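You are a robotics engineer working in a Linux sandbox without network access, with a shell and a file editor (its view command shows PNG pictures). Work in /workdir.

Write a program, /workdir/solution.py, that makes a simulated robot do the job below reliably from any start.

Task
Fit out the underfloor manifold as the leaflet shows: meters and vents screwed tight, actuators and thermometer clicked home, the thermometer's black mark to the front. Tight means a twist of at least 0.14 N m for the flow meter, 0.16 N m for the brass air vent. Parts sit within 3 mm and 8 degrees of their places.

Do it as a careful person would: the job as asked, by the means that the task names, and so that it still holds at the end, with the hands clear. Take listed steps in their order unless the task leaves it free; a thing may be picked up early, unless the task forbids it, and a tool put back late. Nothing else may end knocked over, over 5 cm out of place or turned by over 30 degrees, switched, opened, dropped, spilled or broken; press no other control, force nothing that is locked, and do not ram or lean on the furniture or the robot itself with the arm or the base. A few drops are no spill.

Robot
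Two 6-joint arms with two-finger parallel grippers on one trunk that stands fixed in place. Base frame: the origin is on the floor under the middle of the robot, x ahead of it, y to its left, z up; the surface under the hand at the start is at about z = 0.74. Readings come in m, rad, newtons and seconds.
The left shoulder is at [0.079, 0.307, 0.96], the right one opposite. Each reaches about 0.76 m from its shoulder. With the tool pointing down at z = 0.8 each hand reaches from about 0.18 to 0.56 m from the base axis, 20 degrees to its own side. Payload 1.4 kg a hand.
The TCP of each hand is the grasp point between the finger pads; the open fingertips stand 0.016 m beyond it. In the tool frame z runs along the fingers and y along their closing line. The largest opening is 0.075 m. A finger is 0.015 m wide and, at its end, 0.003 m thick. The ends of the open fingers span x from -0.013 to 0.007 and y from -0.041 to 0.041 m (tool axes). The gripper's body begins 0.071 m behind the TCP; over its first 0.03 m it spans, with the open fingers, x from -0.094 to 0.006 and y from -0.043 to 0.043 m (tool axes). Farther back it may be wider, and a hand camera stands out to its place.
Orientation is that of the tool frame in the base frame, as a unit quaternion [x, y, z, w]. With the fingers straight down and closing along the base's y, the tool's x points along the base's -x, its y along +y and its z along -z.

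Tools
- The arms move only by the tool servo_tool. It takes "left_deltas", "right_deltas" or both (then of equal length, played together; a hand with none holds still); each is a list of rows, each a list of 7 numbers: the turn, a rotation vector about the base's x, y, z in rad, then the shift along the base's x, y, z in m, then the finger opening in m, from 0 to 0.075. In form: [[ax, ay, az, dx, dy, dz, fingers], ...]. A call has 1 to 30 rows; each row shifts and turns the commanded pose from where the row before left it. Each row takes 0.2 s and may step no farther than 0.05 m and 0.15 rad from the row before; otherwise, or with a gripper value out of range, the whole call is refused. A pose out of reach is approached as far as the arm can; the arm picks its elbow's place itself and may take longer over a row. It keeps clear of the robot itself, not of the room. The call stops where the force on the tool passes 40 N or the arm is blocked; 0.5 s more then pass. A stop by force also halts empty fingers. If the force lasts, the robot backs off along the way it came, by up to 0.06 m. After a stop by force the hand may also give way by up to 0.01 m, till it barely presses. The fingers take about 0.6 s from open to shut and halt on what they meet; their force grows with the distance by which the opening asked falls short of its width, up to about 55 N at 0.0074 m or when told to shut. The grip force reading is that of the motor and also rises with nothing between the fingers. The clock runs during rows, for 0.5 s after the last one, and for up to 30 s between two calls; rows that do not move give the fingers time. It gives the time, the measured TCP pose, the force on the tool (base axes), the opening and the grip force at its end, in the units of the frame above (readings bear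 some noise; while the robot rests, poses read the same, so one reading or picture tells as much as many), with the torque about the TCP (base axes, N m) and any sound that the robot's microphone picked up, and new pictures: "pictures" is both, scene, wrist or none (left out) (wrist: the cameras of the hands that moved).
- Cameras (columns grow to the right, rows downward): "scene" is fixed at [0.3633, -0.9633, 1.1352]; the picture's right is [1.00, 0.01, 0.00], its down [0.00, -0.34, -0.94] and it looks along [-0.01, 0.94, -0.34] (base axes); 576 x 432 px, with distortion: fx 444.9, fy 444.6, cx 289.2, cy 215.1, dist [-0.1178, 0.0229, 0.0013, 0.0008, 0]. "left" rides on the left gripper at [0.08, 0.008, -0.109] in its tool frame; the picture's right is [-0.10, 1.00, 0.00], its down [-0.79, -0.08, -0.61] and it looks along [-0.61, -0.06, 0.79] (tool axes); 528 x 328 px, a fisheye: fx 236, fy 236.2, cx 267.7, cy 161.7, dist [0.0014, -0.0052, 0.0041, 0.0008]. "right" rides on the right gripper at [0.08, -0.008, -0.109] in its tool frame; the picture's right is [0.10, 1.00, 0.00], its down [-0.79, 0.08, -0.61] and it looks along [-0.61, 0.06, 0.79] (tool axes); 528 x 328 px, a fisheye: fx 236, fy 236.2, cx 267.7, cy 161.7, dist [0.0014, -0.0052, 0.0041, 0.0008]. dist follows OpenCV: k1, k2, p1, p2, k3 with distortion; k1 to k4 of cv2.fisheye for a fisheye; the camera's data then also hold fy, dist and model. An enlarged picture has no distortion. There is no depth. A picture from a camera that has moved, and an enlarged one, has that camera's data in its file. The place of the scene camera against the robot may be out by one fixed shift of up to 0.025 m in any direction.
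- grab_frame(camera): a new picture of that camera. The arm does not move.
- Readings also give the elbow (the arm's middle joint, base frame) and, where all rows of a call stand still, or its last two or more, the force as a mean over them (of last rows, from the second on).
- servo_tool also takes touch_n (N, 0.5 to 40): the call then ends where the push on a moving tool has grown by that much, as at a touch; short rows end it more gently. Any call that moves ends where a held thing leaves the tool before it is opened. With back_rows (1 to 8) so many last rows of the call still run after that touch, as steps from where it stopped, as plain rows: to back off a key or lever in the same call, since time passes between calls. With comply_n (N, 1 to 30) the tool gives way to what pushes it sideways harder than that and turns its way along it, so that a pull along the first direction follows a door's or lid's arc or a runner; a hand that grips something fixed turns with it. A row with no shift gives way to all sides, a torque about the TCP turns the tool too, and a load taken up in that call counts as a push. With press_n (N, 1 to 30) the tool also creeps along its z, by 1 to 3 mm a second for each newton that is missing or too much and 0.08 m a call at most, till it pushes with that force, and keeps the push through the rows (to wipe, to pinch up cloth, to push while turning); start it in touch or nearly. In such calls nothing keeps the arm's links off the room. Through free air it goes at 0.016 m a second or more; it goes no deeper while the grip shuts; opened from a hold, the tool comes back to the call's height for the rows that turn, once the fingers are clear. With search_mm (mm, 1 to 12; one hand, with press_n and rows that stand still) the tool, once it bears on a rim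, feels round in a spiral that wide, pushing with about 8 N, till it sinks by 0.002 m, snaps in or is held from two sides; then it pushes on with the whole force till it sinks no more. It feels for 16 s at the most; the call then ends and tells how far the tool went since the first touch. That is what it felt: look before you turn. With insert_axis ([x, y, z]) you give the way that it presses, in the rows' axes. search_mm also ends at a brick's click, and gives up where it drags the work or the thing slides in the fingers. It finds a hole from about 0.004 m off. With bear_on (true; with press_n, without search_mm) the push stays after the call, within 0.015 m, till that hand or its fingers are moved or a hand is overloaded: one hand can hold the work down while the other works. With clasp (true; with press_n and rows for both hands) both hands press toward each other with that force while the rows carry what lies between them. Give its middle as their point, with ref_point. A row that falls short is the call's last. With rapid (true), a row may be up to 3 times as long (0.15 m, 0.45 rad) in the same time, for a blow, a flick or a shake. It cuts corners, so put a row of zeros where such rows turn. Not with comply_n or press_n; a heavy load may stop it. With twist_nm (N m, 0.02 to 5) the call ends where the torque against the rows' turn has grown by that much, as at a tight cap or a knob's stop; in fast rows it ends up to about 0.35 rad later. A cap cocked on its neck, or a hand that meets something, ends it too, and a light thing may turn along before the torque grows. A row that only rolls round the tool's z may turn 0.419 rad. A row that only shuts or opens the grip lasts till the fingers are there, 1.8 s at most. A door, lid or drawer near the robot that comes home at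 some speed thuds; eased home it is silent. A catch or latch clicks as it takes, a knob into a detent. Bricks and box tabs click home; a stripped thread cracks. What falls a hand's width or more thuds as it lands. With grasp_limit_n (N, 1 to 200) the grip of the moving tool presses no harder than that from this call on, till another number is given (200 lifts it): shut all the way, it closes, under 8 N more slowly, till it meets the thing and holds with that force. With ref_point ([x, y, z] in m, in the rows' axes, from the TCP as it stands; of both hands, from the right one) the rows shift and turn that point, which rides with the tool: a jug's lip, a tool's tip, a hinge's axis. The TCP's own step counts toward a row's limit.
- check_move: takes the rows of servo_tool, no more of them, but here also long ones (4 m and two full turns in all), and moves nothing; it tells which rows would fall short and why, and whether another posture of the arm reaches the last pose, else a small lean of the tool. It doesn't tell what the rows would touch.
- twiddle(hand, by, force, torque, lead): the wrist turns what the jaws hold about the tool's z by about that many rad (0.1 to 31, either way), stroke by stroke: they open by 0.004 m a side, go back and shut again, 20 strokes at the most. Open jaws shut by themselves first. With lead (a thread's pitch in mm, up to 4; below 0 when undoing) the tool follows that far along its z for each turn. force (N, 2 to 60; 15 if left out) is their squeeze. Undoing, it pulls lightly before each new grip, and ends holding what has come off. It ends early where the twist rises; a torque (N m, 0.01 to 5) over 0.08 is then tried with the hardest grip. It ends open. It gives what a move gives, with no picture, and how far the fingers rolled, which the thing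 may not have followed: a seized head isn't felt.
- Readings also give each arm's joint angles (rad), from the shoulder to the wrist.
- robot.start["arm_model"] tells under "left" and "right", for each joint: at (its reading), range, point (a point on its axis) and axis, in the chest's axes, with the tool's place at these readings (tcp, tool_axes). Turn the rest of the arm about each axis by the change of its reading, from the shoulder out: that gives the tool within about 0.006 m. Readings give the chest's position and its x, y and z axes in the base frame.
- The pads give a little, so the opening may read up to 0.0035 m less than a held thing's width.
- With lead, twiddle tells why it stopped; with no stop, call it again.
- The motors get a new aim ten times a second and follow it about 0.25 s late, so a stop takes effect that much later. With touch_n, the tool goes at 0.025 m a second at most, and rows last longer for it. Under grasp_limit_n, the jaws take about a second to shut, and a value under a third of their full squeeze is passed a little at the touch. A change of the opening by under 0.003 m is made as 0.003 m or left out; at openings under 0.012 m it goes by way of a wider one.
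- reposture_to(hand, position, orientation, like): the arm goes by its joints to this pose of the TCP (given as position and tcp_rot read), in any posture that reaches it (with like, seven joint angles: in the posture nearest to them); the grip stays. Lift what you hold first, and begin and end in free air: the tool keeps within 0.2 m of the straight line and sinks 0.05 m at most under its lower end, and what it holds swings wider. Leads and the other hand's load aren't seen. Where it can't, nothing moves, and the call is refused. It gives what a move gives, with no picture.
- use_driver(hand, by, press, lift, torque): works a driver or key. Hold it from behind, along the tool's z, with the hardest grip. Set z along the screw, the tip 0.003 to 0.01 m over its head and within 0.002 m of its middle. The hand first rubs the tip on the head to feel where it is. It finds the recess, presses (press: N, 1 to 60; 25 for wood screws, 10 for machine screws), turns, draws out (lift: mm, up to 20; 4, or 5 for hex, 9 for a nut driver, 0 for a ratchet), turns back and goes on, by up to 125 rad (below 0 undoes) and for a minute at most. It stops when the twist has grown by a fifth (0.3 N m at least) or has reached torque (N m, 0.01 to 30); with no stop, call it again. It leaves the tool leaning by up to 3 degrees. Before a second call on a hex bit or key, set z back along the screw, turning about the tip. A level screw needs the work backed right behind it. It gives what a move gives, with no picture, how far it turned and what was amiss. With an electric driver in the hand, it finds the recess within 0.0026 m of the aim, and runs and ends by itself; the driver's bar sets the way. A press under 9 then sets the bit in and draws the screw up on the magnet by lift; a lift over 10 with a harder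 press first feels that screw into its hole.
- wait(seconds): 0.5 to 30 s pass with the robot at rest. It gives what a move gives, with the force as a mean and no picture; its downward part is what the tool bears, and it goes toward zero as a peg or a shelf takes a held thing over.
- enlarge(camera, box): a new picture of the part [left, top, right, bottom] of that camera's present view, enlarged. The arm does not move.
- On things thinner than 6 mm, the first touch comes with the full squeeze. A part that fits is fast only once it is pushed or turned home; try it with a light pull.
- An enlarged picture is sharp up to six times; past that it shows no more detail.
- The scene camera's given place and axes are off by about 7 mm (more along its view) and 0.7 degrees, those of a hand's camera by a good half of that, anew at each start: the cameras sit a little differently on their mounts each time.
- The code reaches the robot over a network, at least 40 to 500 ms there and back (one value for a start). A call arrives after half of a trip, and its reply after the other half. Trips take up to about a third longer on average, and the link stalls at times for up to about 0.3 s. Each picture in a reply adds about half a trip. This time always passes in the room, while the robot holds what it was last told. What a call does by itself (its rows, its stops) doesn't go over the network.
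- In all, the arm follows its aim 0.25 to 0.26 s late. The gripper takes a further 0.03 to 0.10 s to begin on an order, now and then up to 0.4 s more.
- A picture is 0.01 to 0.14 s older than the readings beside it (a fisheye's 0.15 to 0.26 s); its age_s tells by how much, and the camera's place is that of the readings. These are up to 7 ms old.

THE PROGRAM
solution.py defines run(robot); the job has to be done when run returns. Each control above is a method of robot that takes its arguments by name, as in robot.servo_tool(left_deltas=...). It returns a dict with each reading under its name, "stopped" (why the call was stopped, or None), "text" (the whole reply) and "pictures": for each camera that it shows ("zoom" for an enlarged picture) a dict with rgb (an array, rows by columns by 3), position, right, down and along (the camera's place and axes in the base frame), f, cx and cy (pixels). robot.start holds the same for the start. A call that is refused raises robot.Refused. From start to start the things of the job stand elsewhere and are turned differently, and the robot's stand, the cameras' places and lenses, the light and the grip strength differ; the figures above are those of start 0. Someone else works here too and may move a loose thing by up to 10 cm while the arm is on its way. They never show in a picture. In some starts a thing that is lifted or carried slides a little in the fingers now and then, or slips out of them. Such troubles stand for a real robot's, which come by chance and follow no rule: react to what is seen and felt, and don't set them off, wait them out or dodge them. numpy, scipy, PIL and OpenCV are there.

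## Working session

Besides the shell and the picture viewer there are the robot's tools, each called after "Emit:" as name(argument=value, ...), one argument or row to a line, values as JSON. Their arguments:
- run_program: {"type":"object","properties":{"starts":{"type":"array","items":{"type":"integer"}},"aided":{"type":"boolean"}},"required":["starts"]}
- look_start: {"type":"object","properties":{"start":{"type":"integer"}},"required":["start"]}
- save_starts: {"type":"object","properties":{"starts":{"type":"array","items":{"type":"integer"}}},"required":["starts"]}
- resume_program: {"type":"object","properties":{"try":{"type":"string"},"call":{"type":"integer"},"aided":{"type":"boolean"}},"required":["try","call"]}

Start 0 reads:
time_s: 0.0
left_position: [0.2951, 0.4019, 0.9847]
left_tcp_rot: [-0.004, 1.0, 0.003, -0.005]
left_contact_force: [1.1, -0.6, 0.6]
left_torque: [0.01, -0.02, 0.0]
left_finger_gap: 0.0752
left_finger_force: 0.1
left_joint angles: [-0.347, 0.101, 0.0, 1.702, 1.346, 1.578, -0.337]
left_elbow: [0.1041, 0.3159, 1.223]
right_position: [0.3086, -0.2473, 1.0164]
right_tcp_rot: [-0.004, 1.0, 0.003, 0.003]
right_contact_force: [-0.4, -0.2, 0.6]
right_torque: [0.01, -0.01, 0.0]
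right_finger_gap: 0.0752
right_finger_force: 0.1
right_joint angles: [0.176, 0.098, 0.0, 1.578, 1.459, 1.566, 0.168]
right_elbow: [0.1049, -0.292, 1.2229]
chest position: [0.0, -0.0, 0.96]
chest axes: [[1.0, -0.0002, 0.0], [0.0002, 1.0, 0.0], [0.0, 0.0, 1.0]]
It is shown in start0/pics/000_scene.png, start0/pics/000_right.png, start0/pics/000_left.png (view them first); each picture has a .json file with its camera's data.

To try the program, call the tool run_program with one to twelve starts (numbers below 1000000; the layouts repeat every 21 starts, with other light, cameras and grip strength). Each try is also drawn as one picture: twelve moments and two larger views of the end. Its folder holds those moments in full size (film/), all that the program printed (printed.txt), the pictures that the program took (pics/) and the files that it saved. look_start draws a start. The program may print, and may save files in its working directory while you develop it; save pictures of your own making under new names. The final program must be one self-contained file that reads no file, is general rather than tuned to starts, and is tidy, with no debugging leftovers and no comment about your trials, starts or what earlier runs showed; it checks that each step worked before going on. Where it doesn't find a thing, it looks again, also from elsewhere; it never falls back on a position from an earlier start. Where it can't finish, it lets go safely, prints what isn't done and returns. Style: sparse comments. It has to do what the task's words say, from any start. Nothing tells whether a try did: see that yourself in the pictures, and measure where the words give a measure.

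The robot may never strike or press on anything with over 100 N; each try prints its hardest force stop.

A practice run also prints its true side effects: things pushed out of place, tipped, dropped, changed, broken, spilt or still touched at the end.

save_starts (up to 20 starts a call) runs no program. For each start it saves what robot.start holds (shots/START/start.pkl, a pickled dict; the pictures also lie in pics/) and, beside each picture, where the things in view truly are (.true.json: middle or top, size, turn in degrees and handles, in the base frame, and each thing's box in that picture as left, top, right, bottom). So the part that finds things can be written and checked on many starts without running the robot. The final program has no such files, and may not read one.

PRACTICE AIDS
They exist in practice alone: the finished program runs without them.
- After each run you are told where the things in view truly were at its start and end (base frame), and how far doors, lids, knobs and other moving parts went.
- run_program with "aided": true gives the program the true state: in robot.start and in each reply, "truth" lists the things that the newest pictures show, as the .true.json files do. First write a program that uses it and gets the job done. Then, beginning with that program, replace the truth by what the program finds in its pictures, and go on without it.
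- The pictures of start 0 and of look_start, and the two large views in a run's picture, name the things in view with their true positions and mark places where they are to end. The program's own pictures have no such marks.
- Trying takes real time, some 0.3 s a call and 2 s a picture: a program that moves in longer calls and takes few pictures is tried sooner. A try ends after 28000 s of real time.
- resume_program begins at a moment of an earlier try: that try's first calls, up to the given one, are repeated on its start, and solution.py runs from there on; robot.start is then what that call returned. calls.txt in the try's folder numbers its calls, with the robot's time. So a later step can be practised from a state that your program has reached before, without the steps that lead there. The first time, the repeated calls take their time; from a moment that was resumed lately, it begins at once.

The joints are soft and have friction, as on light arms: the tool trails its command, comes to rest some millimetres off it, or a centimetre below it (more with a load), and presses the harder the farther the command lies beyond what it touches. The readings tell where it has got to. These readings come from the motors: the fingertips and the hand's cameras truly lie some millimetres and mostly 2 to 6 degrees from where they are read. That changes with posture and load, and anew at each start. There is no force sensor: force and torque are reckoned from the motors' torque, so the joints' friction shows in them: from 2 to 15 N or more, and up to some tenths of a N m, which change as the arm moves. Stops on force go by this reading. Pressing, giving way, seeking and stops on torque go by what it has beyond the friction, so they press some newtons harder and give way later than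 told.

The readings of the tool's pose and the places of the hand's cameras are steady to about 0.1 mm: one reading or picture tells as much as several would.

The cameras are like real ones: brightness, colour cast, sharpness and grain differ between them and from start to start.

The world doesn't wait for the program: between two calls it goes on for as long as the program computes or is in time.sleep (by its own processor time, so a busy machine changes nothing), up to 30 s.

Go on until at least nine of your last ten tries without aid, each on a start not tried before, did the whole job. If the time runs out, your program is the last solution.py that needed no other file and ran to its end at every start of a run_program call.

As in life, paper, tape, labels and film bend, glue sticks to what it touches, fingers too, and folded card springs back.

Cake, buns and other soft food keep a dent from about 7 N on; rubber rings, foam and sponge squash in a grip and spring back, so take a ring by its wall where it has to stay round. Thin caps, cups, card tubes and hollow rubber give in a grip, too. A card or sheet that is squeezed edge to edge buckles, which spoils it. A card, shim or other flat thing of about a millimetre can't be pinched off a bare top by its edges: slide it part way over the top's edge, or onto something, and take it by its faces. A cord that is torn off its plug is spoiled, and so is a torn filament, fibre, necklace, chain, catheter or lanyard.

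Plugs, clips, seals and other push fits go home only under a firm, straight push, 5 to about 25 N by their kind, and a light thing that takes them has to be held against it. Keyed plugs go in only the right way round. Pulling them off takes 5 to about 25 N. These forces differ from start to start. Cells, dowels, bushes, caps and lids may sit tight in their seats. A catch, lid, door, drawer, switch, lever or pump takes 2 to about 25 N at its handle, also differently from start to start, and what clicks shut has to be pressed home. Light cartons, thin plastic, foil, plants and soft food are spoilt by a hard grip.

```bash
cd /workdir; ls -laR . | head -50; cat start0/pics/*.json; nproc; python3 -c "import cv2, scipy, numpy; print(cv2.__version__, scipy.__version__, numpy.__version__)"; pip list 2>/dev/null
```

```text
.:
total 16
drwxr-xr-x  4 agent agent 4096 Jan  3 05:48 .
drwxr-xr-x 22 root  root  4096 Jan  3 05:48 ..
drwxr-xr-x  2 agent agent 4096 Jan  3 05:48 pics
drwxr-xr-x  3 agent agent 4096 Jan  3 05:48 start0

./pics:
total 8
drwxr-xr-x 2 agent agent 4096 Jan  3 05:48 .
drwxr-xr-x 4 agent agent 4096 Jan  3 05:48 ..

./start0:
total 12
drwxr-xr-x 3 agent agent 4096 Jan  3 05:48 .
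drwxr-xr-x 4 agent agent 4096 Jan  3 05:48 ..
drwxr-xr-x 2 agent agent 4096 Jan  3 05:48 pics

./start0/pics:
total 968
drwxr-xr-x 2 agent agent   4096 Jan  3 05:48 .
drwxr-xr-x 3 agent agent   4096 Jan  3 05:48 ..
-rw-r--r-- 1 agent agent    274 Jan  1  1970 000_left.json
-rw-r--r-- 1 agent agent 301049 Jan  1  1970 000_left.png
-rw-r--r-- 1 agent agent    275 Jan  1  1970 000_right.json
-rw-r--r-- 1 agent agent 280900 Jan  1  1970 000_right.png
-rw-r--r-- 1 agent agent    275 Jan  1  1970 000_scene.json
-rw-r--r-- 1 agent agent 381075 Jan  1  1970 000_scene.png
{"position": [0.2156, 0.4077, 1.0952], "right": [0.0879, 0.9961, 0.0027], "down": [0.794, -0.0717, 0.6036], "along": [0.6015, -0.0509, -0.7973], "f": 236.0, "cx": 267.7, "cy": 161.7, "fy": 236.2, "dist": [0.0014, -0.0052, 0.0041, 0.0008], "model": "fisheye", "age_s": 0.191}{"position": [0.2273, -0.2547, 1.1248], "right": [-0.1061, 0.9944, 0.0048], "down": [0.7831, 0.0805, 0.6167], "along": [0.6128, 0.0692, -0.7872], "f": 236.0, "cx": 267.7, "cy": 161.7, "fy": 236.2, "dist": [0.0014, -0.0052, 0.0041, 0.0008], "model": "fisheye", "age_s": 0.218}{"position": [0.3633, -0.9633, 1.1352], "right": [0.9999, 0.0116, 0.0], "down": [0.0039, -0.3386, -0.9409], "along": [-0.0109, 0.9409, -0.3386], "f": 444.9, "cx": 289.2, "cy": 215.1, "fy": 444.6, "dist": [-0.1178, 0.0229, 0.0013, 0.0008, 0], "model": "radial", "age_s": 0.11}2
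4.12.0 1.16.1 2.3.5
```

View /workdir/start0/pics/000_scene.png

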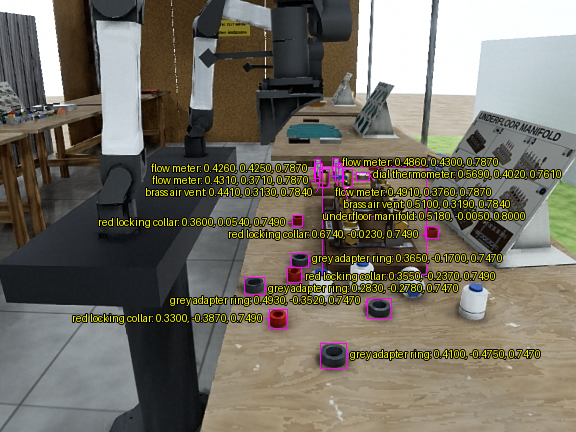

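View /workdir/start0/pics/000_right.png

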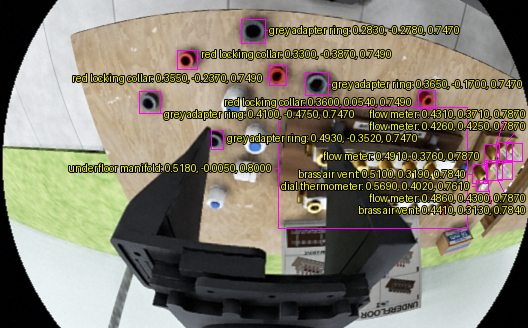

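View /workdir/start0/pics/000_left.png

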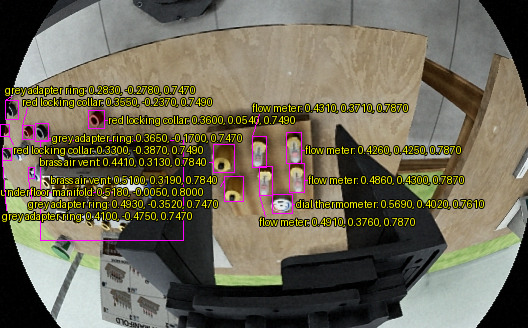

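Emit:
save_starts(
  starts=[0,1,2,3,4,5,6,7,8,9,10,11,12,13,14,15,16,17,18,19],
)

```text
shots/0: start.pkl, pics/000_scene.true.json, pics/000_right.true.json, pics/000_left.true.json
shots/1: start.pkl, pics/000_scene.true.json, pics/000_right.true.json, pics/000_left.true.json
shots/2: start.pkl, pics/000_scene.true.json, pics/000_right.true.json, pics/000_left.true.json
shots/3: start.pkl, pics/000_scene.true.json, pics/000_right.true.json, pics/000_left.true.json
shots/4: start.pkl, pics/000_scene.true.json, pics/000_right.true.json, pics/000_left.true.json
shots/5: start.pkl, pics/000_scene.true.json, pics/000_right.true.json, pics/000_left.true.json
shots/6: start.pkl, pics/000_scene.true.json, pics/000_right.true.json, pics/000_left.true.json
shots/7: start.pkl, pics/000_scene.true.json, pics/000_right.true.json, pics/000_left.true.json
shots/8: start.pkl, pics/000_scene.true.json, pics/000_right.true.json, pics/000_left.true.json
shots/9: start.pkl, pics/000_scene.true.json, pics/000_right.true.json, pics/000_left.true.json
shots/10: start.pkl, pics/000_scene.true.json, pics/000_right.true.json, pics/000_left.true.json
shots/11: start.pkl, pics/000_scene.true.json, pics/000_right.true.json, pics/000_left.true.json
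shots/12: start.pkl, pics/000_scene.true.json, pics/000_right.true.json, pics/000_left.true.json
shots/13: start.pkl, pics/000_scene.true.json, pics/000_right.true.json, pics/000_left.true.json
shots/14: start.pkl, pics/000_scene.true.json, pics/000_right.true.json, pics/000_left.true.json
shots/15: start.pkl, pics/000_scene.true.json, pics/000_right.true.json, pics/000_left.true.json
shots/16: start.pkl, pics/000_scene.true.json, pics/000_right.true.json, pics/000_left.true.json
shots/17: start.pkl, pics/000_scene.true.json, pics/000_right.true.json, pics/000_left.true.json
shots/18: start.pkl, pics/000_scene.true.json, pics/000_right.true.json, pics/000_left.true.json
shots/19: start.pkl, pics/000_scene.true.json, pics/000_right.true.json, pics/000_left.true.json
```

```bash
cd /workdir; python3 - <<'E'
import pickle, numpy as np, json
s=pickle.load(open('shots/0/start.pkl','rb'))
for k,v in s.items():
    if k=='pictures':
        for c,p in v.items(): print(c,{a:(b if a!='rgb' else b.shape) for a,b in p.items()})
    else: print(k,v)
from PIL import Image
for j in range(2):
  W=Image.new('RGB',(576*3,432*3))
  for i in range(9):
    W.paste(Image.open(f'shots/{j*9+i}/pics/000_scene.png'),(576*(i%3),432*(i//3)))
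  W.save(f'pics/m_scene{j}.png')
import pkgutil
print([m.name for m in pkgutil.iter_modules() if 'site-packages' in str(m.module_finder)])
E
```

```text
stopped None
text time_s: 0.0
left_position: [0.2951, 0.4019, 0.9847]
left_tcp_rot: [-0.004, 1.0, 0.003, -0.005]
left_contact_force: [1.1, -0.6, 0.6]
left_torque: [0.01, -0.02, 0.0]
left_finger_gap: 0.0752
left_finger_force: 0.1
left_joint angles: [-0.347, 0.101, 0.0, 1.702, 1.346, 1.578, -0.337]
left_elbow: [0.1041, 0.3159, 1.223]
right_position: [0.3086, -0.2473, 1.0164]
right_tcp_rot: [-0.004, 1.0, 0.003, 0.003]
right_contact_force: [-0.4, -0.2, 0.6]
right_torque: [0.01, -0.01, 0.0]
right_finger_gap: 0.0752
right_finger_force: 0.1
right_joint angles: [0.176, 0.098, 0.0, 1.578, 1.459, 1.566, 0.168]
right_elbow: [0.1049, -0.292, 1.2229]
chest position: [0.0, -0.0, 0.96]
chest axes: [[1.0, -0.0002, 0.0], [0.0002, 1.0, 0.0], [0.0, 0.0, 1.0]]
time_s 0.0
left_position [0.2951, 0.4019, 0.9847]
left_tcp_rot [-0.004, 1.0, 0.003, -0.005]
left_contact_force [1.1, -0.6, 0.6]
left_torque [0.01, -0.02, 0.0]
left_finger_gap 0.0752
left_finger_force 0.1
left_joint angles [-0.347, 0.101, 0.0, 1.702, 1.346, 1.578, -0.337]
left_elbow [0.1041, 0.3159, 1.223]
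right_position [0.3086, -0.2473, 1.0164]
right_tcp_rot [-0.004, 1.0, 0.003, 0.003]
right_contact_force [-0.4, -0.2, 0.6]
right_torque [0.01, -0.01, 0.0]
right_finger_gap 0.0752
right_finger_force 0.1
right_joint angles [0.176, 0.098, 0.0, 1.578, 1.459, 1.566, 0.168]
right_elbow [0.1049, -0.292, 1.2229]
chest position [0.0, -0.0, 0.96]
chest axes [[1.0, -0.0002, 0.0], [0.0002, 1.0, 0.0], [0.0, 0.0, 1.0]]
scene {'position': array([ 0.3633, -0.9633,  1.1352]), 'right': array([0.9999, 0.0116, 0.    ]), 'down': array([ 0.0039, -0.3386, -0.9409]), 'along': array([-0.0109,  0.9409, -0.3386]), 'f': 444.9, 'cx': 289.2, 'cy': 215.1, 'fy': 444.6, 'dist': array([-0.1178,  0.0229,  0.0013,  0.0008,  0.    ]), 'model': 'radial', 'age_s': 0.11, 'rgb': (432, 576, 3)}
right {'position': array([ 0.2273, -0.2547,  1.1248]), 'right': array([-0.1061,  0.9944,  0.0048]), 'down': array([0.7831, 0.0805, 0.6167]), 'along': array([ 0.6128,  0.0692, -0.7872]), 'f': 236.0, 'cx': 267.7, 'cy': 161.7, 'fy': 236.2, 'dist': array([ 0.0014, -0.0052,  0.0041,  0.0008]), 'model': 'fisheye', 'age_s': 0.218, 'rgb': (328, 528, 3)}
left {'position': array([0.2156, 0.4077, 1.0952]), 'right': array([0.0879, 0.9961, 0.0027]), 'down': array([ 0.794 , -0.0717,  0.6036]), 'along': array([ 0.6015, -0.0509, -0.7973]), 'f': 236.0, 'cx': 267.7, 'cy': 161.7, 'fy': 236.2, 'dist': array([ 0.0014, -0.0052,  0.0041,  0.0008]), 'model': 'fisheye', 'age_s': 0.191, 'rgb': (328, 528, 3)}
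arm_model {'left': {'at': [-0.34732, 0.10158, 0.0, 1.70205, 1.346, 1.57848, -0.33772], 'range': [[-2.58309, 3.01942], [-1.53589, 2.05949], [0.0, 0.0], [0.03491, 3.05433], [-1.53589, 1.53589], [0.03491, 3.10669], [-2.05949, 2.05949]], 'point': [[0.06, 0.3, -0.0409], [0.0788, 0.3068, 0.0], [0.0788, 0.3068, 0.0], [0.104, 0.3159, 0.2626], [0.3412, 0.4018, 0.2645], [0.3777, 0.415, 0.1902], [0.3402, 0.4018, 0.1552]], 'axis': [[0.0, 0.0, -1.0], [-0.3404, 0.9403, 0.0], [0.0, 0.0, 0.0], [-0.3404, 0.9403, 0.0], [-0.3404, 0.9403, 0.0], [0.9402, 0.3404, -0.0081], [0.0102, -0.0045, 0.9999]], 'slides': [False, False, False, False, False, False, False], 'tcp': [0.2949, 0.4019, 0.0247], 'tool_axes': [[-0.9999, -0.0097, 0.0102], [-0.0097, 0.9999, 0.0046], [-0.0102, 0.0045, -0.9999]]}, 'right': {'at': [0.1768, 0.09844, 0.0, 1.57725, 1.45979, 1.56539, 0.16808], 'range': [[-2.58309, 3.01942], [-1.53589, 2.05949], [0.0, 0.0], [0.03491, 3.05433], [-1.53589, 1.53589], [0.03491, 3.10669], [-2.05949, 2.05949]], 'point': [[0.06, -0.3, -0.0409], [0.0797, -0.2965, 0.0], [0.0797, -0.2965, 0.0], [0.1052, -0.2919, 0.2627], [0.3513, -0.248, 0.2967], [0.3906, -0.241, 0.223], [0.3519, -0.2477, 0.1874]], 'axis': [[0.0, 0.0, 1.0], [-0.1758, 0.9844, 0.0], [0.0, 0.0, 0.0], [-0.1758, 0.9844, 0.0], [-0.1758, 0.9844, 0.0], [-0.9844, -0.1758, -0.006], [0.005, 0.0063, -1.0]], 'slides': [False, False, False, False, False, False, False], 'tcp': [0.3086, -0.2472, 0.0562], 'tool_axes': [[-1.0, -0.0086, -0.0051], [-0.0087, 0.9999, 0.0063], [0.005, 0.0063, -1.0]]}}
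['OpenGL', 'PIL', 'absl', 'etils', 'fsspec', 'glfw', 'importlib_resources', 'mujoco', 'numpy', 'scipy', 'typing_extensions', 'zipp']
```

View /workdir/pics/m_scene0.png

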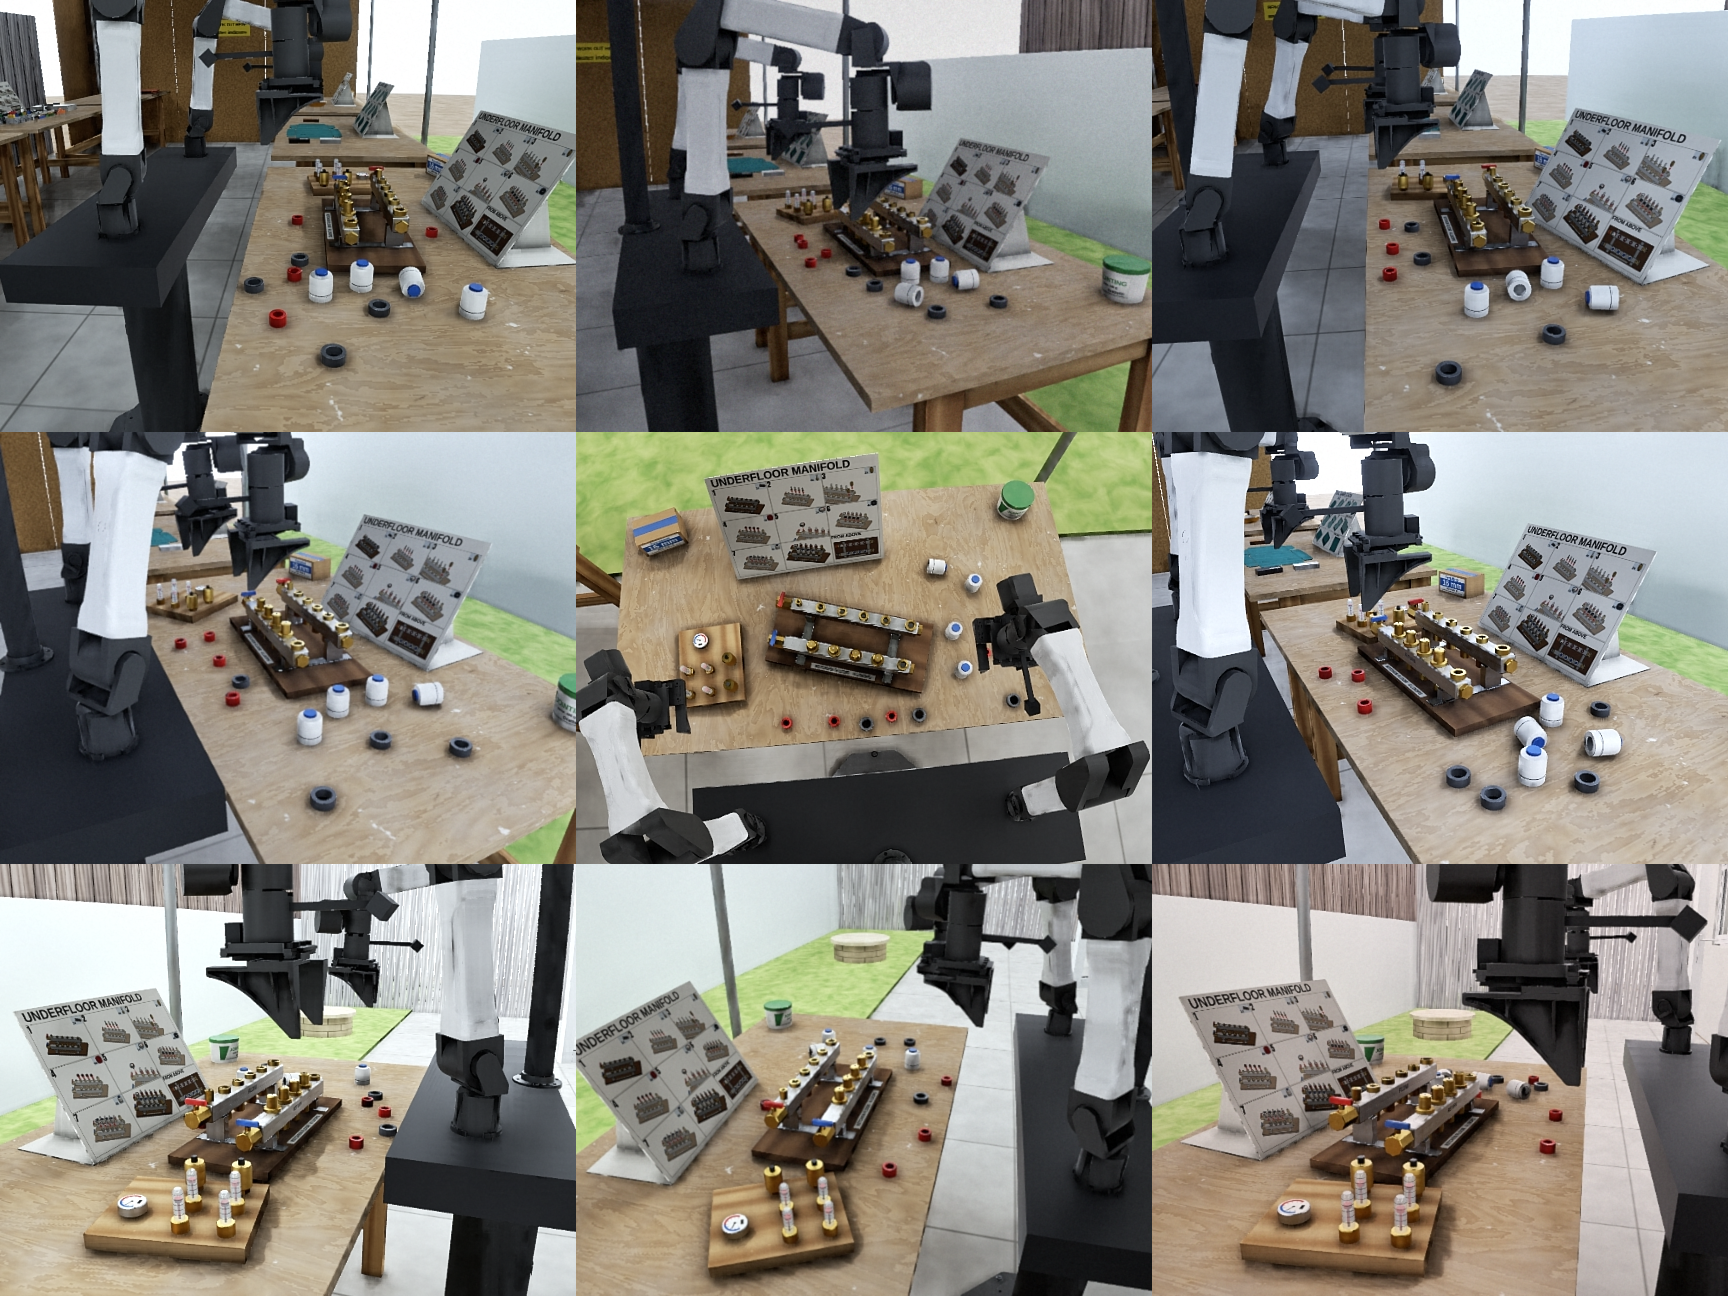

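View /workdir/pics/m_scene1.png

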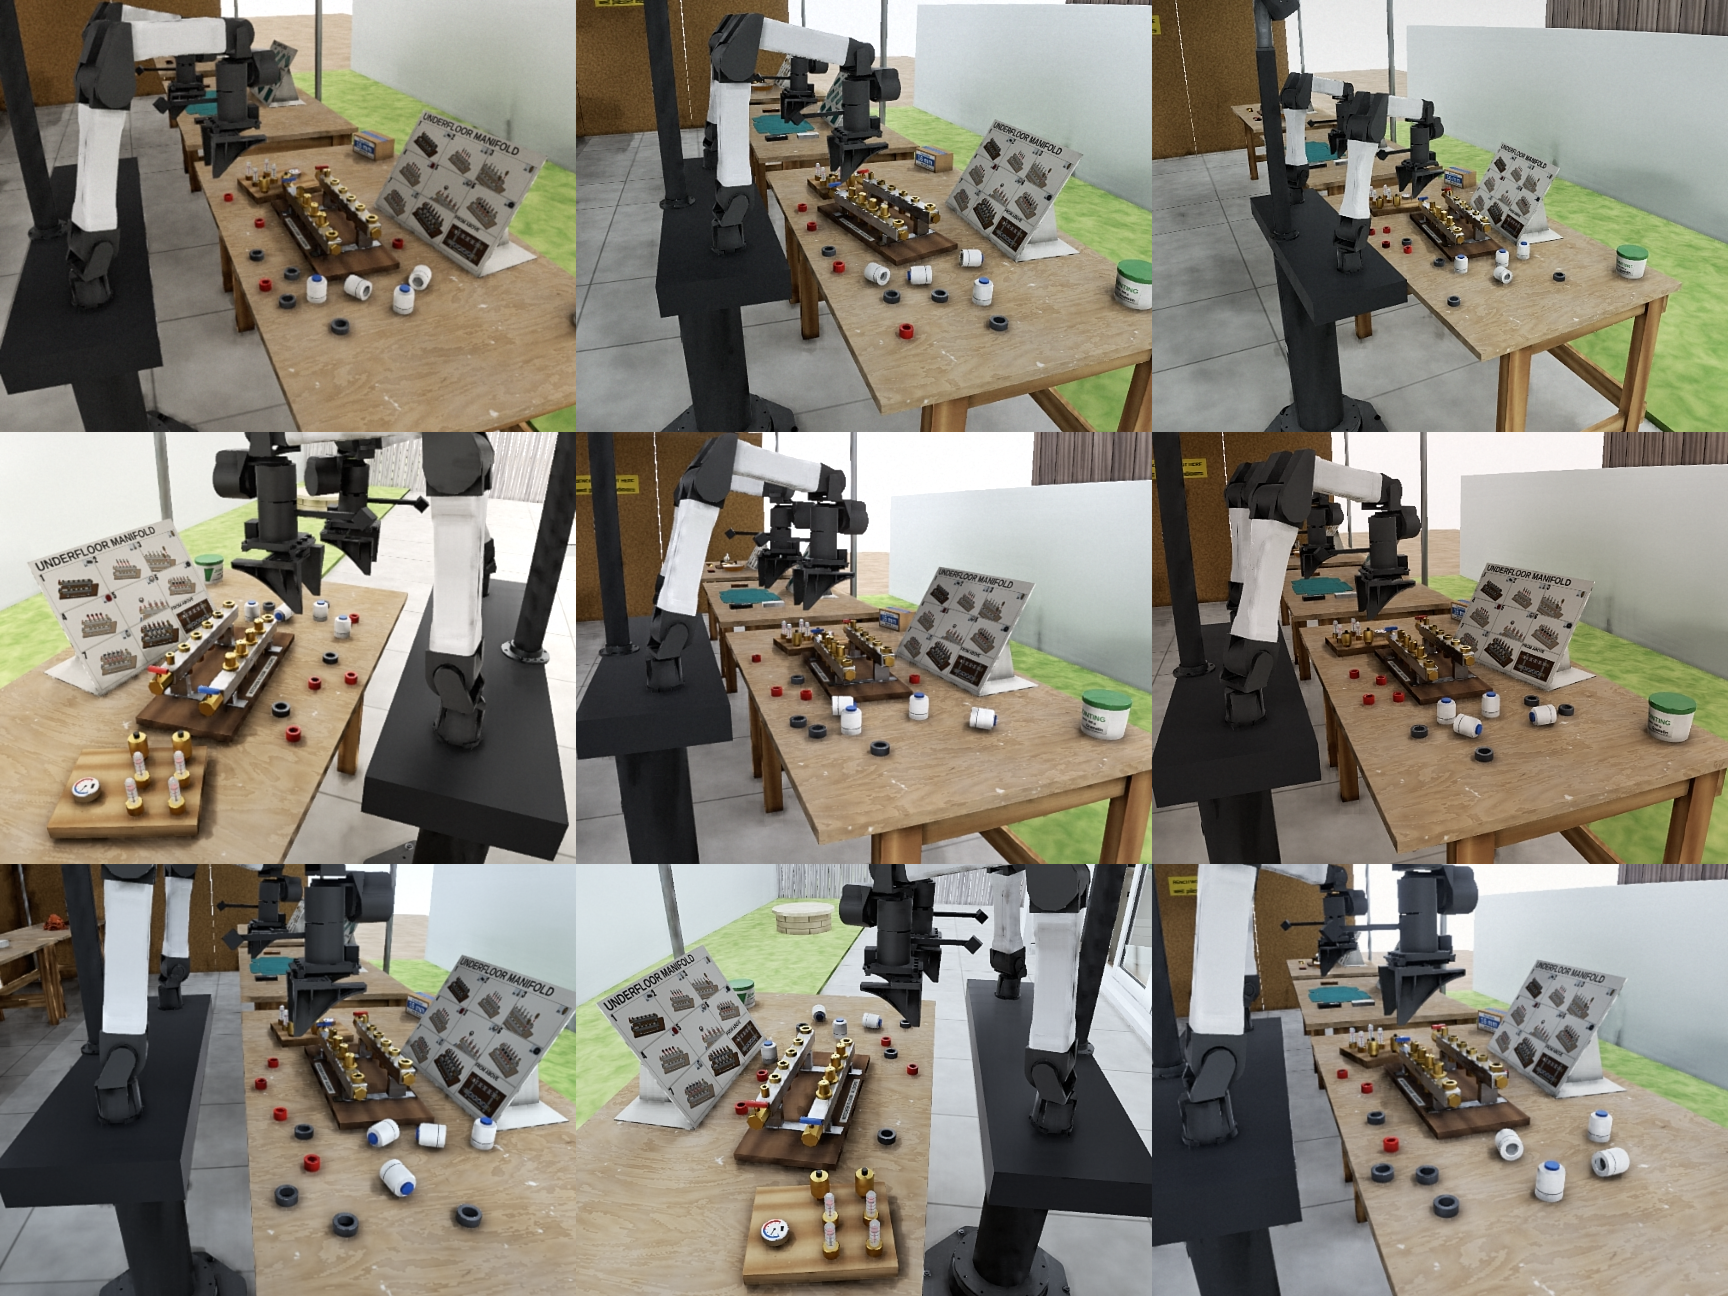

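Emit:
look_start(
  start=4,
)

```text
time_s: 0.0
left_position: [0.2814, 0.426, 0.9852]
left_tcp_rot: [-0.004, 1.0, 0.002, -0.004]
left_contact_force: [0.4, -0.3, -0.8]
left_torque: [0.01, 0.0, 0.03]
left_finger_gap: 0.075
left_finger_force: 0.1
left_joint angles: [-0.442, 0.089, 0.0, 1.714, 1.346, 1.578, -0.433]
left_elbow: [0.0991, 0.318, 1.2231]
right_position: [0.3512, -0.2629, 0.9862]
right_tcp_rot: [-0.003, 1.0, -0.004, 0.001]
right_contact_force: [-0.3, -0.7, -0.5]
right_torque: [0.01, 0.0, 0.01]
right_finger_gap: 0.075
right_finger_force: 0.0
right_joint angles: [0.113, 0.25, 0.0, 1.518, 1.374, 1.578, 0.106]
right_elbow: [0.145, -0.2901, 1.2163]
chest position: [0.0002, -0.0002, 0.9599]
chest axes: [[1.0, -0.0002, 0.0], [0.0002, 1.0, 0.0], [0.0, 0.0, 1.0]]
pictures: runs/002_start4/pics/000_scene.png, runs/002_start4/pics/000_right.png, runs/002_start4/pics/000_left.png
```

```bash
cd /workdir; cat > solution.py <<'E'
import pickle
def run(robot):
    print(robot.start.get('truth'))
    for b in [(120,15,320,155),(130,40,226,112),(200,30,296,102),(140,80,236,152),(215,70,311,142),(185,150,281,222),(265,165,361,237),(185,190,281,262),(265,200,361,272),(90,190,186,262),(90,215,186,287),(335,115,431,187),(335,185,431,257),(245,255,360,330)]:
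        r=robot.enlarge(camera='scene',box=list(b))
        print(r['text'])
        print({k:(v if k!='rgb' else v.shape) for k,v in r['pictures']['zoom'].items()})
E
```

```text
(no output)
```

Emit:
run_program(
  starts=[4],
  aided=true,
)

```text
start 4: the program ran to its end; ended at 7 s after 14 calls; force stops 0; side effects: none; picture: runs/003_start4/film.png
truly, at the start (base frame, m): underfloor manifold middle [0.502, 0.047, 0.8], turned -107.0 degrees; red locking collar middle [0.296, -0.041, 0.749], turned 143.0 degrees; red locking collar middle [0.304, 0.227, 0.749], turned -140.0 degrees; red locking collar middle [0.297, 0.105, 0.749], turned -174.0 degrees; red locking collar middle [0.439, -0.31, 0.749], turned 94.0 degrees; grey adapter ring middle [0.293, -0.112, 0.747], turned 65.0 degrees; grey adapter ring middle [0.283, 0.024, 0.747], turned -63.0 degrees; grey adapter ring middle [0.306, -0.364, 0.747], turned -78.0 degrees; grey adapter ring middle [0.455, -0.413, 0.747], turned 12.0 degrees; flow meter middle [0.396, 0.471, 0.787], turned -87.0 degrees; flow meter middle [0.456, 0.474, 0.787], turned -87.0 degrees; flow meter middle [0.399, 0.416, 0.787], turned -87.0 degrees; flow meter middle [0.459, 0.419, 0.787], turned -87.0 degrees; brass air vent middle [0.407, 0.358, 0.784], turned -87.0 degrees; brass air vent middle [0.476, 0.362, 0.784], turned -87.0 degrees; dial thermometer middle [0.538, 0.443, 0.761], turned -87.0 degrees
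truly, at the end (base frame, m): underfloor manifold middle [0.502, 0.047, 0.8], turned -107.0 degrees; red locking collar middle [0.296, -0.041, 0.749], turned 143.0 degrees; red locking collar middle [0.304, 0.227, 0.749], turned -140.0 degrees; red locking collar middle [0.297, 0.105, 0.749], turned -174.0 degrees; red locking collar middle [0.439, -0.31, 0.749], turned 94.0 degrees; grey adapter ring middle [0.293, -0.112, 0.747], turned 65.0 degrees; grey adapter ring middle [0.283, 0.024, 0.747], turned -63.0 degrees; grey adapter ring middle [0.306, -0.364, 0.747], turned -78.0 degrees; grey adapter ring middle [0.455, -0.413, 0.747], turned 12.0 degrees; flow meter middle [0.396, 0.471, 0.787], turned -87.0 degrees; flow meter middle [0.456, 0.474, 0.787], turned -87.0 degrees; flow meter middle [0.399, 0.416, 0.787], turned -87.0 degrees; flow meter middle [0.459, 0.419, 0.787], turned -87.0 degrees; brass air vent middle [0.407, 0.358, 0.784], turned -87.0 degrees; brass air vent middle [0.476, 0.362, 0.784], turned -87.0 degrees; dial thermometer middle [0.538, 0.443, 0.761], turned -87.0 degrees
f': 2538.7, 'cx': 624.7, 'cy': 392.4, 'age_s': 0.024, 'rgb': (435, 576, 3)}
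5.98 times; it has an f, cx and cy of its own
{'position': array([0.2122, 0.0319, 1.8463]), 'right': array([-0.0969, -0.9953,  0.    ]), 'down': array([-0.9641,  0.0939, -0.2485]), 'along': array([ 0.2473, -0.0241, -0.9686]), 'f': 2557.4, 'cx': 144.9, 'cy': 302.6, 'age_s': 0.029, 'rgb': (435, 576, 3)}
5.94 times; it has an f, cx and cy of its own
{'position': array([0.2122, 0.0319, 1.8463]), 'right': array([-0.0969, -0.9953,  0.    ]), 'down': array([-0.9641,  0.0939, -0.2485]), 'along': array([ 0.2473, -0.0241, -0.9686]), 'f': 2543.4, 'cx': 624.9, 'cy': 152.3, 'age_s': 0.02, 'rgb': (435, 576, 3)}
5.98 times; it has an f, cx and cy of its own
{'position': array([0.2122, 0.0319, 1.8463]), 'right': array([-0.0969, -0.9953,  0.    ]), 'down': array([-0.9641,  0.0939, -0.2485]), 'along': array([ 0.2473, -0.0241, -0.9686]), 'f': 2557.4, 'cx': 144.9, 'cy': 91.9, 'age_s': 0.025, 'rgb': (435, 576, 3)}
5.70 times; it has an f, cx and cy of its own
{'position': array([0.2122, 0.0319, 1.8463]), 'right': array([-0.0969, -0.9953,  0.    ]), 'down': array([-0.9641,  0.0939, -0.2485]), 'along': array([ 0.2473, -0.0241, -0.9686]), 'f': 2440.9, 'cx': 1169.1, 'cy': 154.1, 'age_s': 0.04, 'rgb': (435, 576, 3)}
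5.68 times; it has an f, cx and cy of its own
{'position': array([0.2122, 0.0319, 1.8463]), 'right': array([-0.0969, -0.9953,  0.    ]), 'down': array([-0.9641,  0.0939, -0.2485]), 'along': array([ 0.2473, -0.0241, -0.9686]), 'f': 2432.3, 'cx': 1167.0, 'cy': 8.0, 'age_s': 0.035, 'rgb': (435, 576, 3)}
5.83 times; it has an f, cx and cy of its own
{'position': array([0.2122, 0.0319, 1.8463]), 'right': array([-0.0969, -0.9953,  0.    ]), 'down': array([-0.9641,  0.0939, -0.2485]), 'along': array([ 0.2473, -0.0241, -0.9686]), 'f': 2495.5, 'cx': -267.5, 'cy': 597.9, 'age_s': 0.039, 'rgb': (435, 576, 3)}
5.89 times; it has an f, cx and cy of its own
{'position': array([0.2122, 0.0319, 1.8463]), 'right': array([-0.0969, -0.9953,  0.    ]), 'down': array([-0.9641,  0.0939, -0.2485]), 'along': array([ 0.2473, -0.0241, -0.9686]), 'f': 2520.4, 'cx': -270.1, 'cy': 182.9, 'age_s': 0.038, 'rgb': (435, 576, 3)}
4.96 times; it has an f, cx and cy of its own
{'position': array([0.2122, 0.0319, 1.8463]), 'right': array([-0.0969, -0.9953,  0.    ]), 'down': array([-0.9641,  0.0939, -0.2485]), 'along': array([ 0.2473, -0.0241, -0.9686]), 'f': 2122.7, 'cx': 221.2, 'cy': -169.7, 'age_s': 0.019, 'rgb': (435, 576, 3)}
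```

```bash
cd /workdir; ls -R runs; python3 - <<'E'
from PIL import Image
import glob
f=sorted(glob.glob('runs/003_start4/pics/*zoom*.png'))
print(f)
for j in range(2):
  W=Image.new('RGB',(576*3,435*3))
  for i,x in enumerate(f[j*5:j*5+(5 if j==0 else 9)]):
    W.paste(Image.open(x),(576*(i%3),435*(i//3)))
  W.save(f'pics/z{j}.png')
E
```

```text
runs:
002_start4
003_start4

runs/002_start4:
pics

runs/002_start4/pics:
000_left.json
000_left.png
000_right.json
000_right.png
000_scene.json
000_scene.png

runs/003_start4:
calls.txt
film
film.png
pics
printed.txt
solution.py

runs/003_start4/film:
00_0s.png
01_0s.png
02_0s.png
03_5s.png
04_5s.png
05_5s.png
06_5s.png
07_5s.png
08_5s.png
09_7s.png
10_7s.png
11_7s.png

runs/003_start4/pics:
000_left.json
000_left.png
000_right.json
000_right.png
000_scene.json
000_scene.png
001_zoom.json
001_zoom.png
002_zoom.json
002_zoom.png
003_zoom.json
003_zoom.png
004_zoom.json
004_zoom.png
005_zoom.json
005_zoom.png
006_zoom.json
006_zoom.png
007_zoom.json
007_zoom.png
008_zoom.json
008_zoom.png
009_zoom.json
009_zoom.png
010_zoom.json
010_zoom.png
011_zoom.json
011_zoom.png
013_zoom.json
013_zoom.png
014_zoom.json
014_zoom.png
015_zoom.json
015_zoom.png
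['runs/003_start4/pics/001_zoom.png', 'runs/003_start4/pics/002_zoom.png', 'runs/003_start4/pics/003_zoom.png', 'runs/003_start4/pics/004_zoom.png', 'runs/003_start4/pics/005_zoom.png', 'runs/003_start4/pics/006_zoom.png', 'runs/003_start4/pics/007_zoom.png', 'runs/003_start4/pics/008_zoom.png', 'runs/003_start4/pics/009_zoom.png', 'runs/003_start4/pics/010_zoom.png', 'runs/003_start4/pics/011_zoom.png', 'runs/003_start4/pics/013_zoom.png', 'runs/003_start4/pics/014_zoom.png', 'runs/003_start4/pics/015_zoom.png']
```

View /workdir/pics/z0.png

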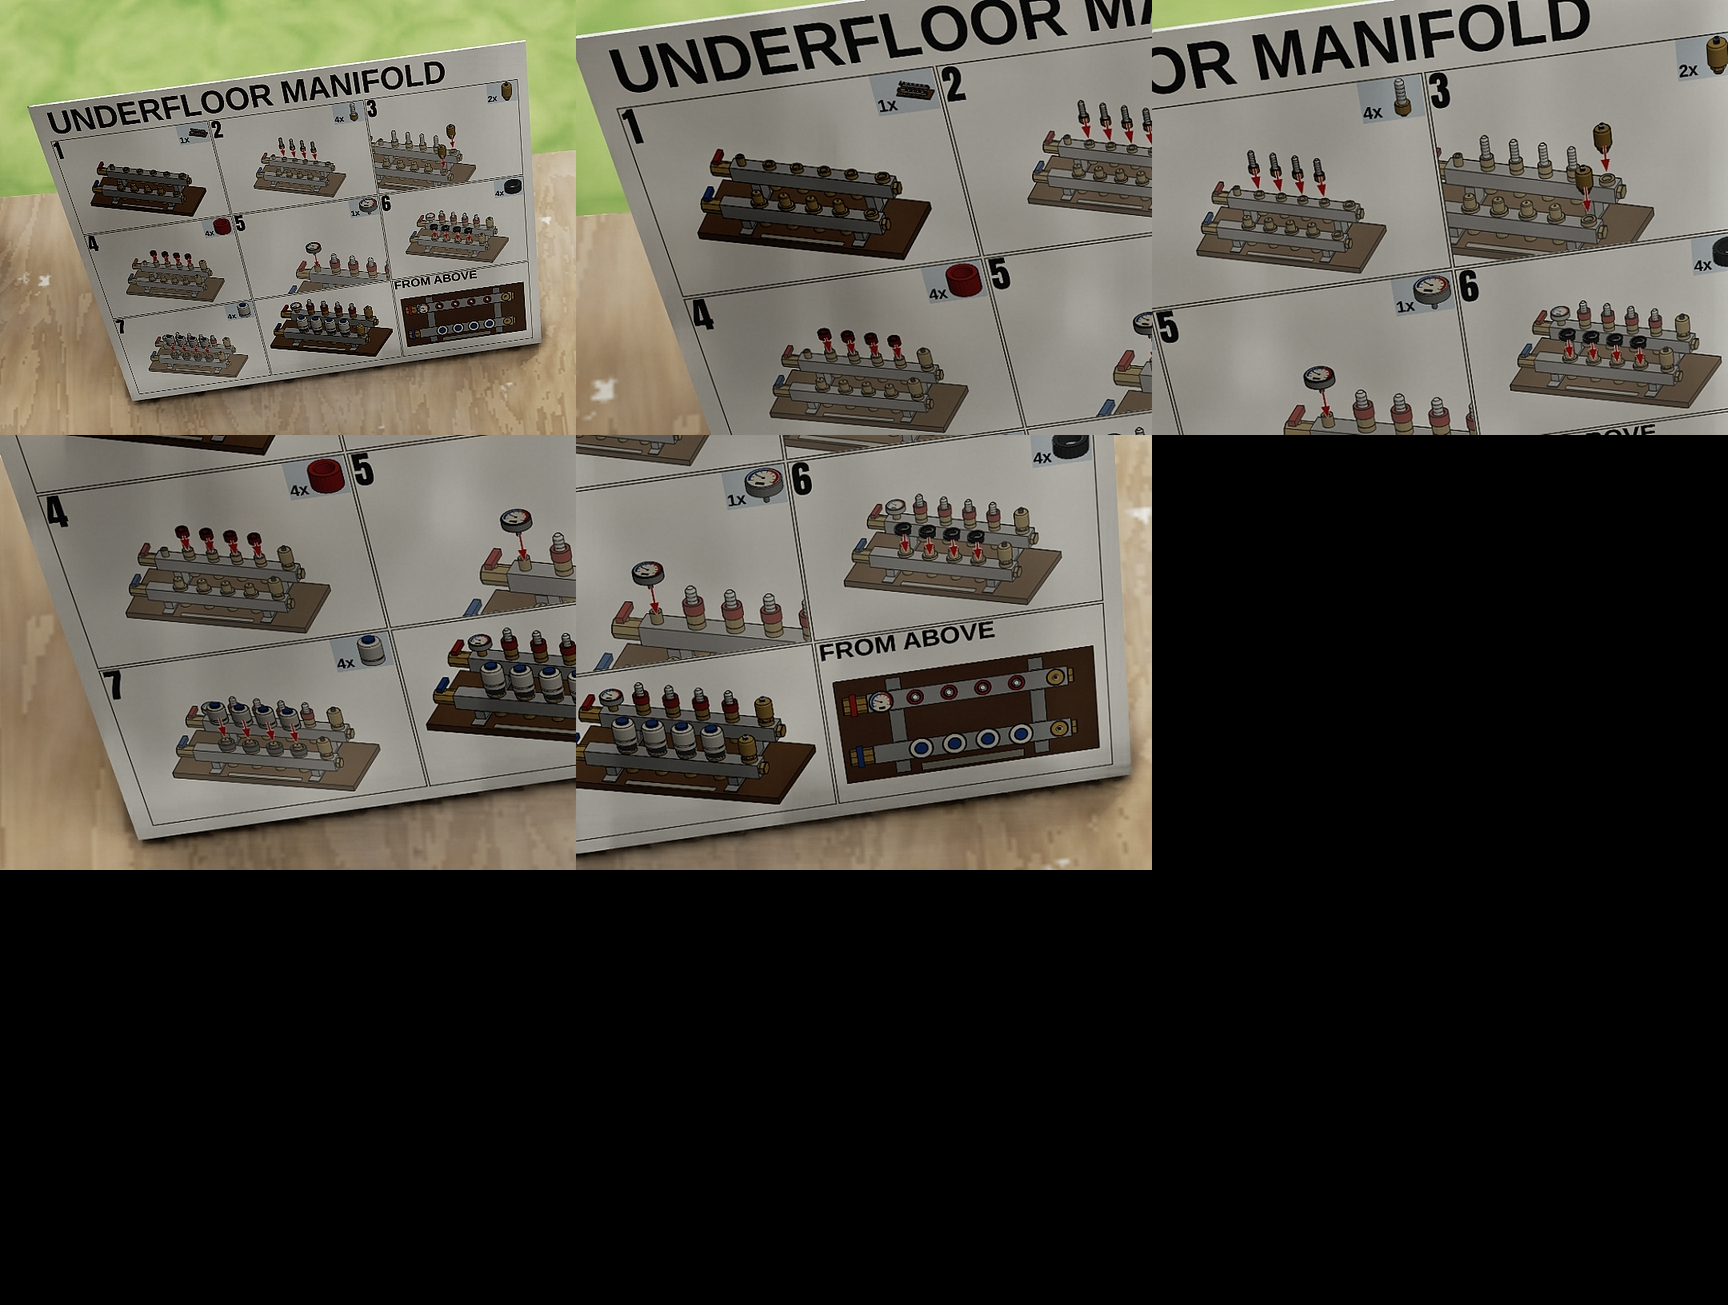

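View /workdir/pics/z1.png

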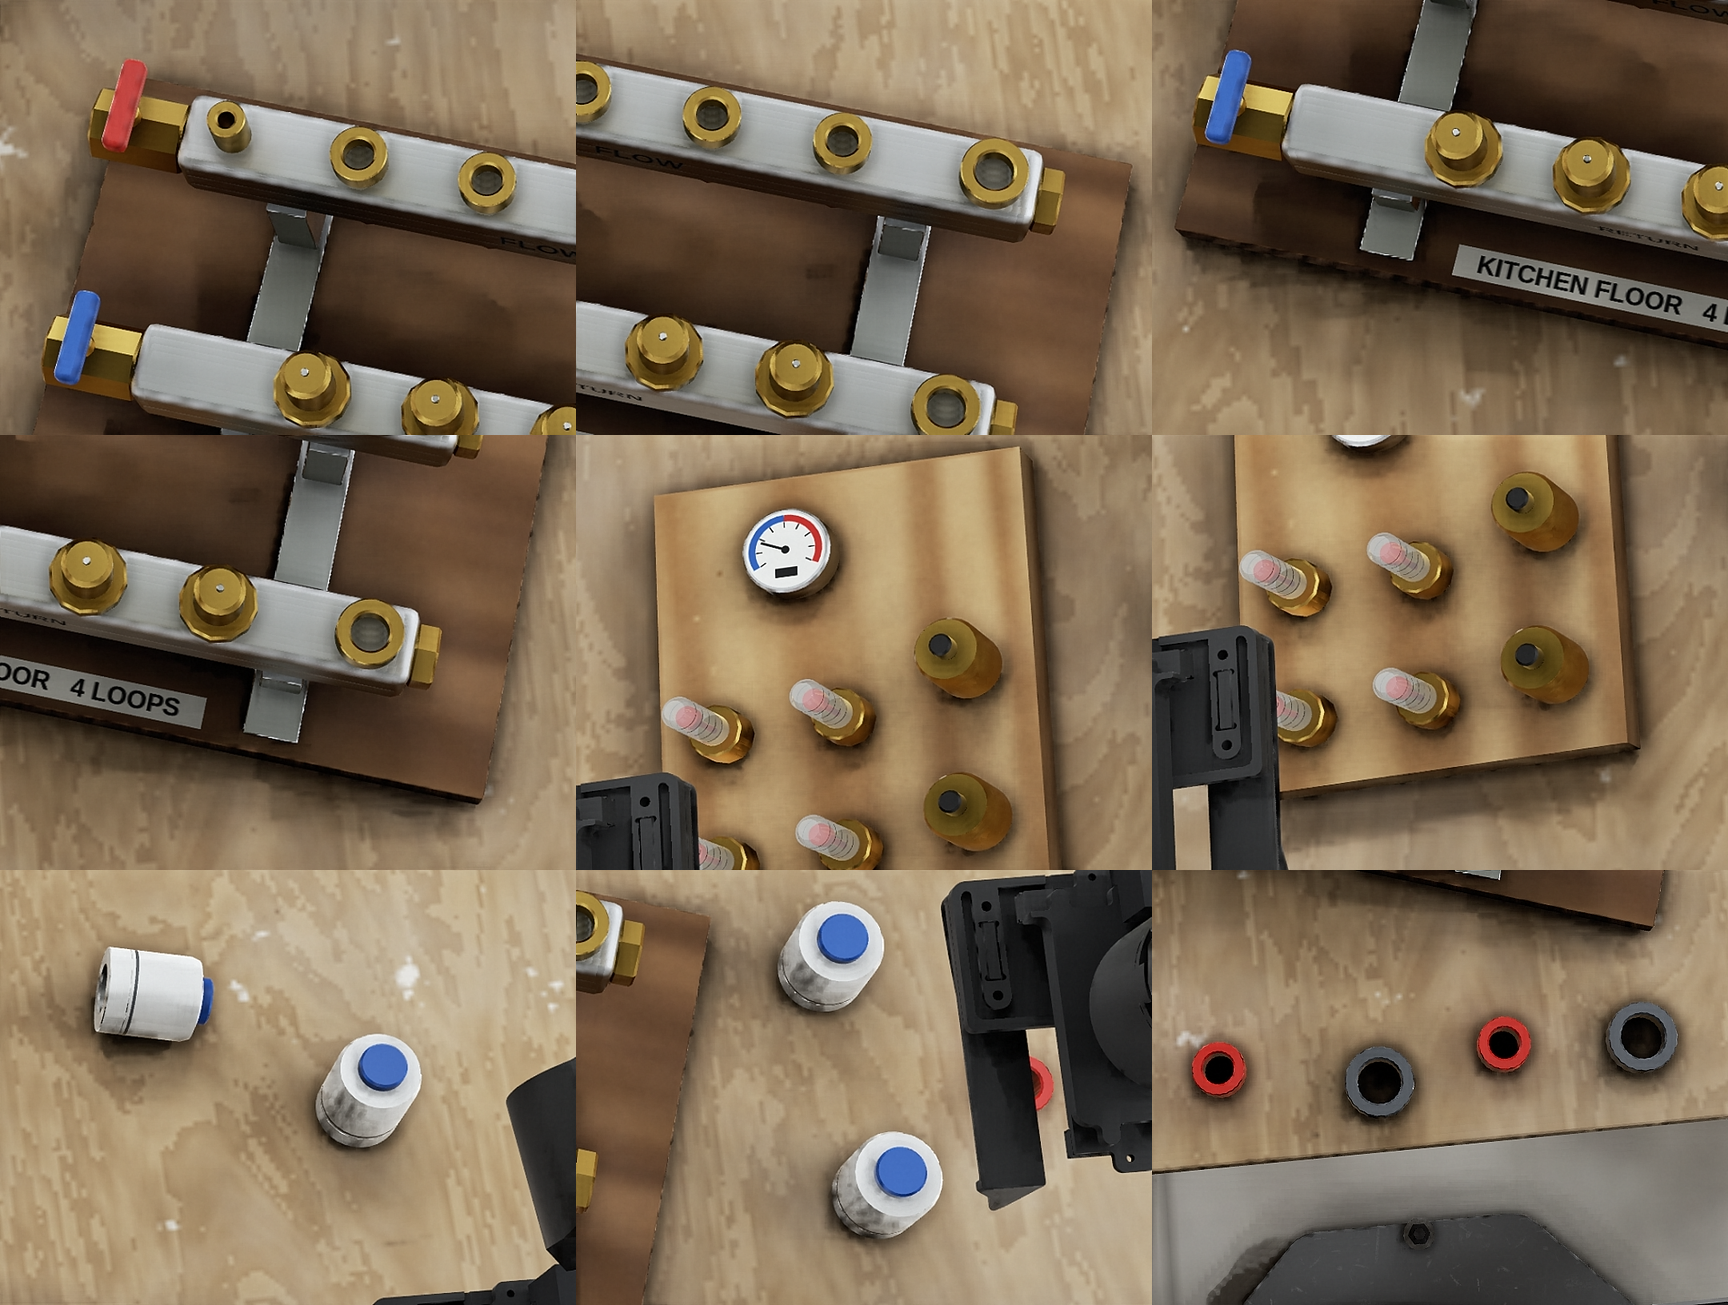

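View /workdir/runs/002_start4/pics/000_scene.png

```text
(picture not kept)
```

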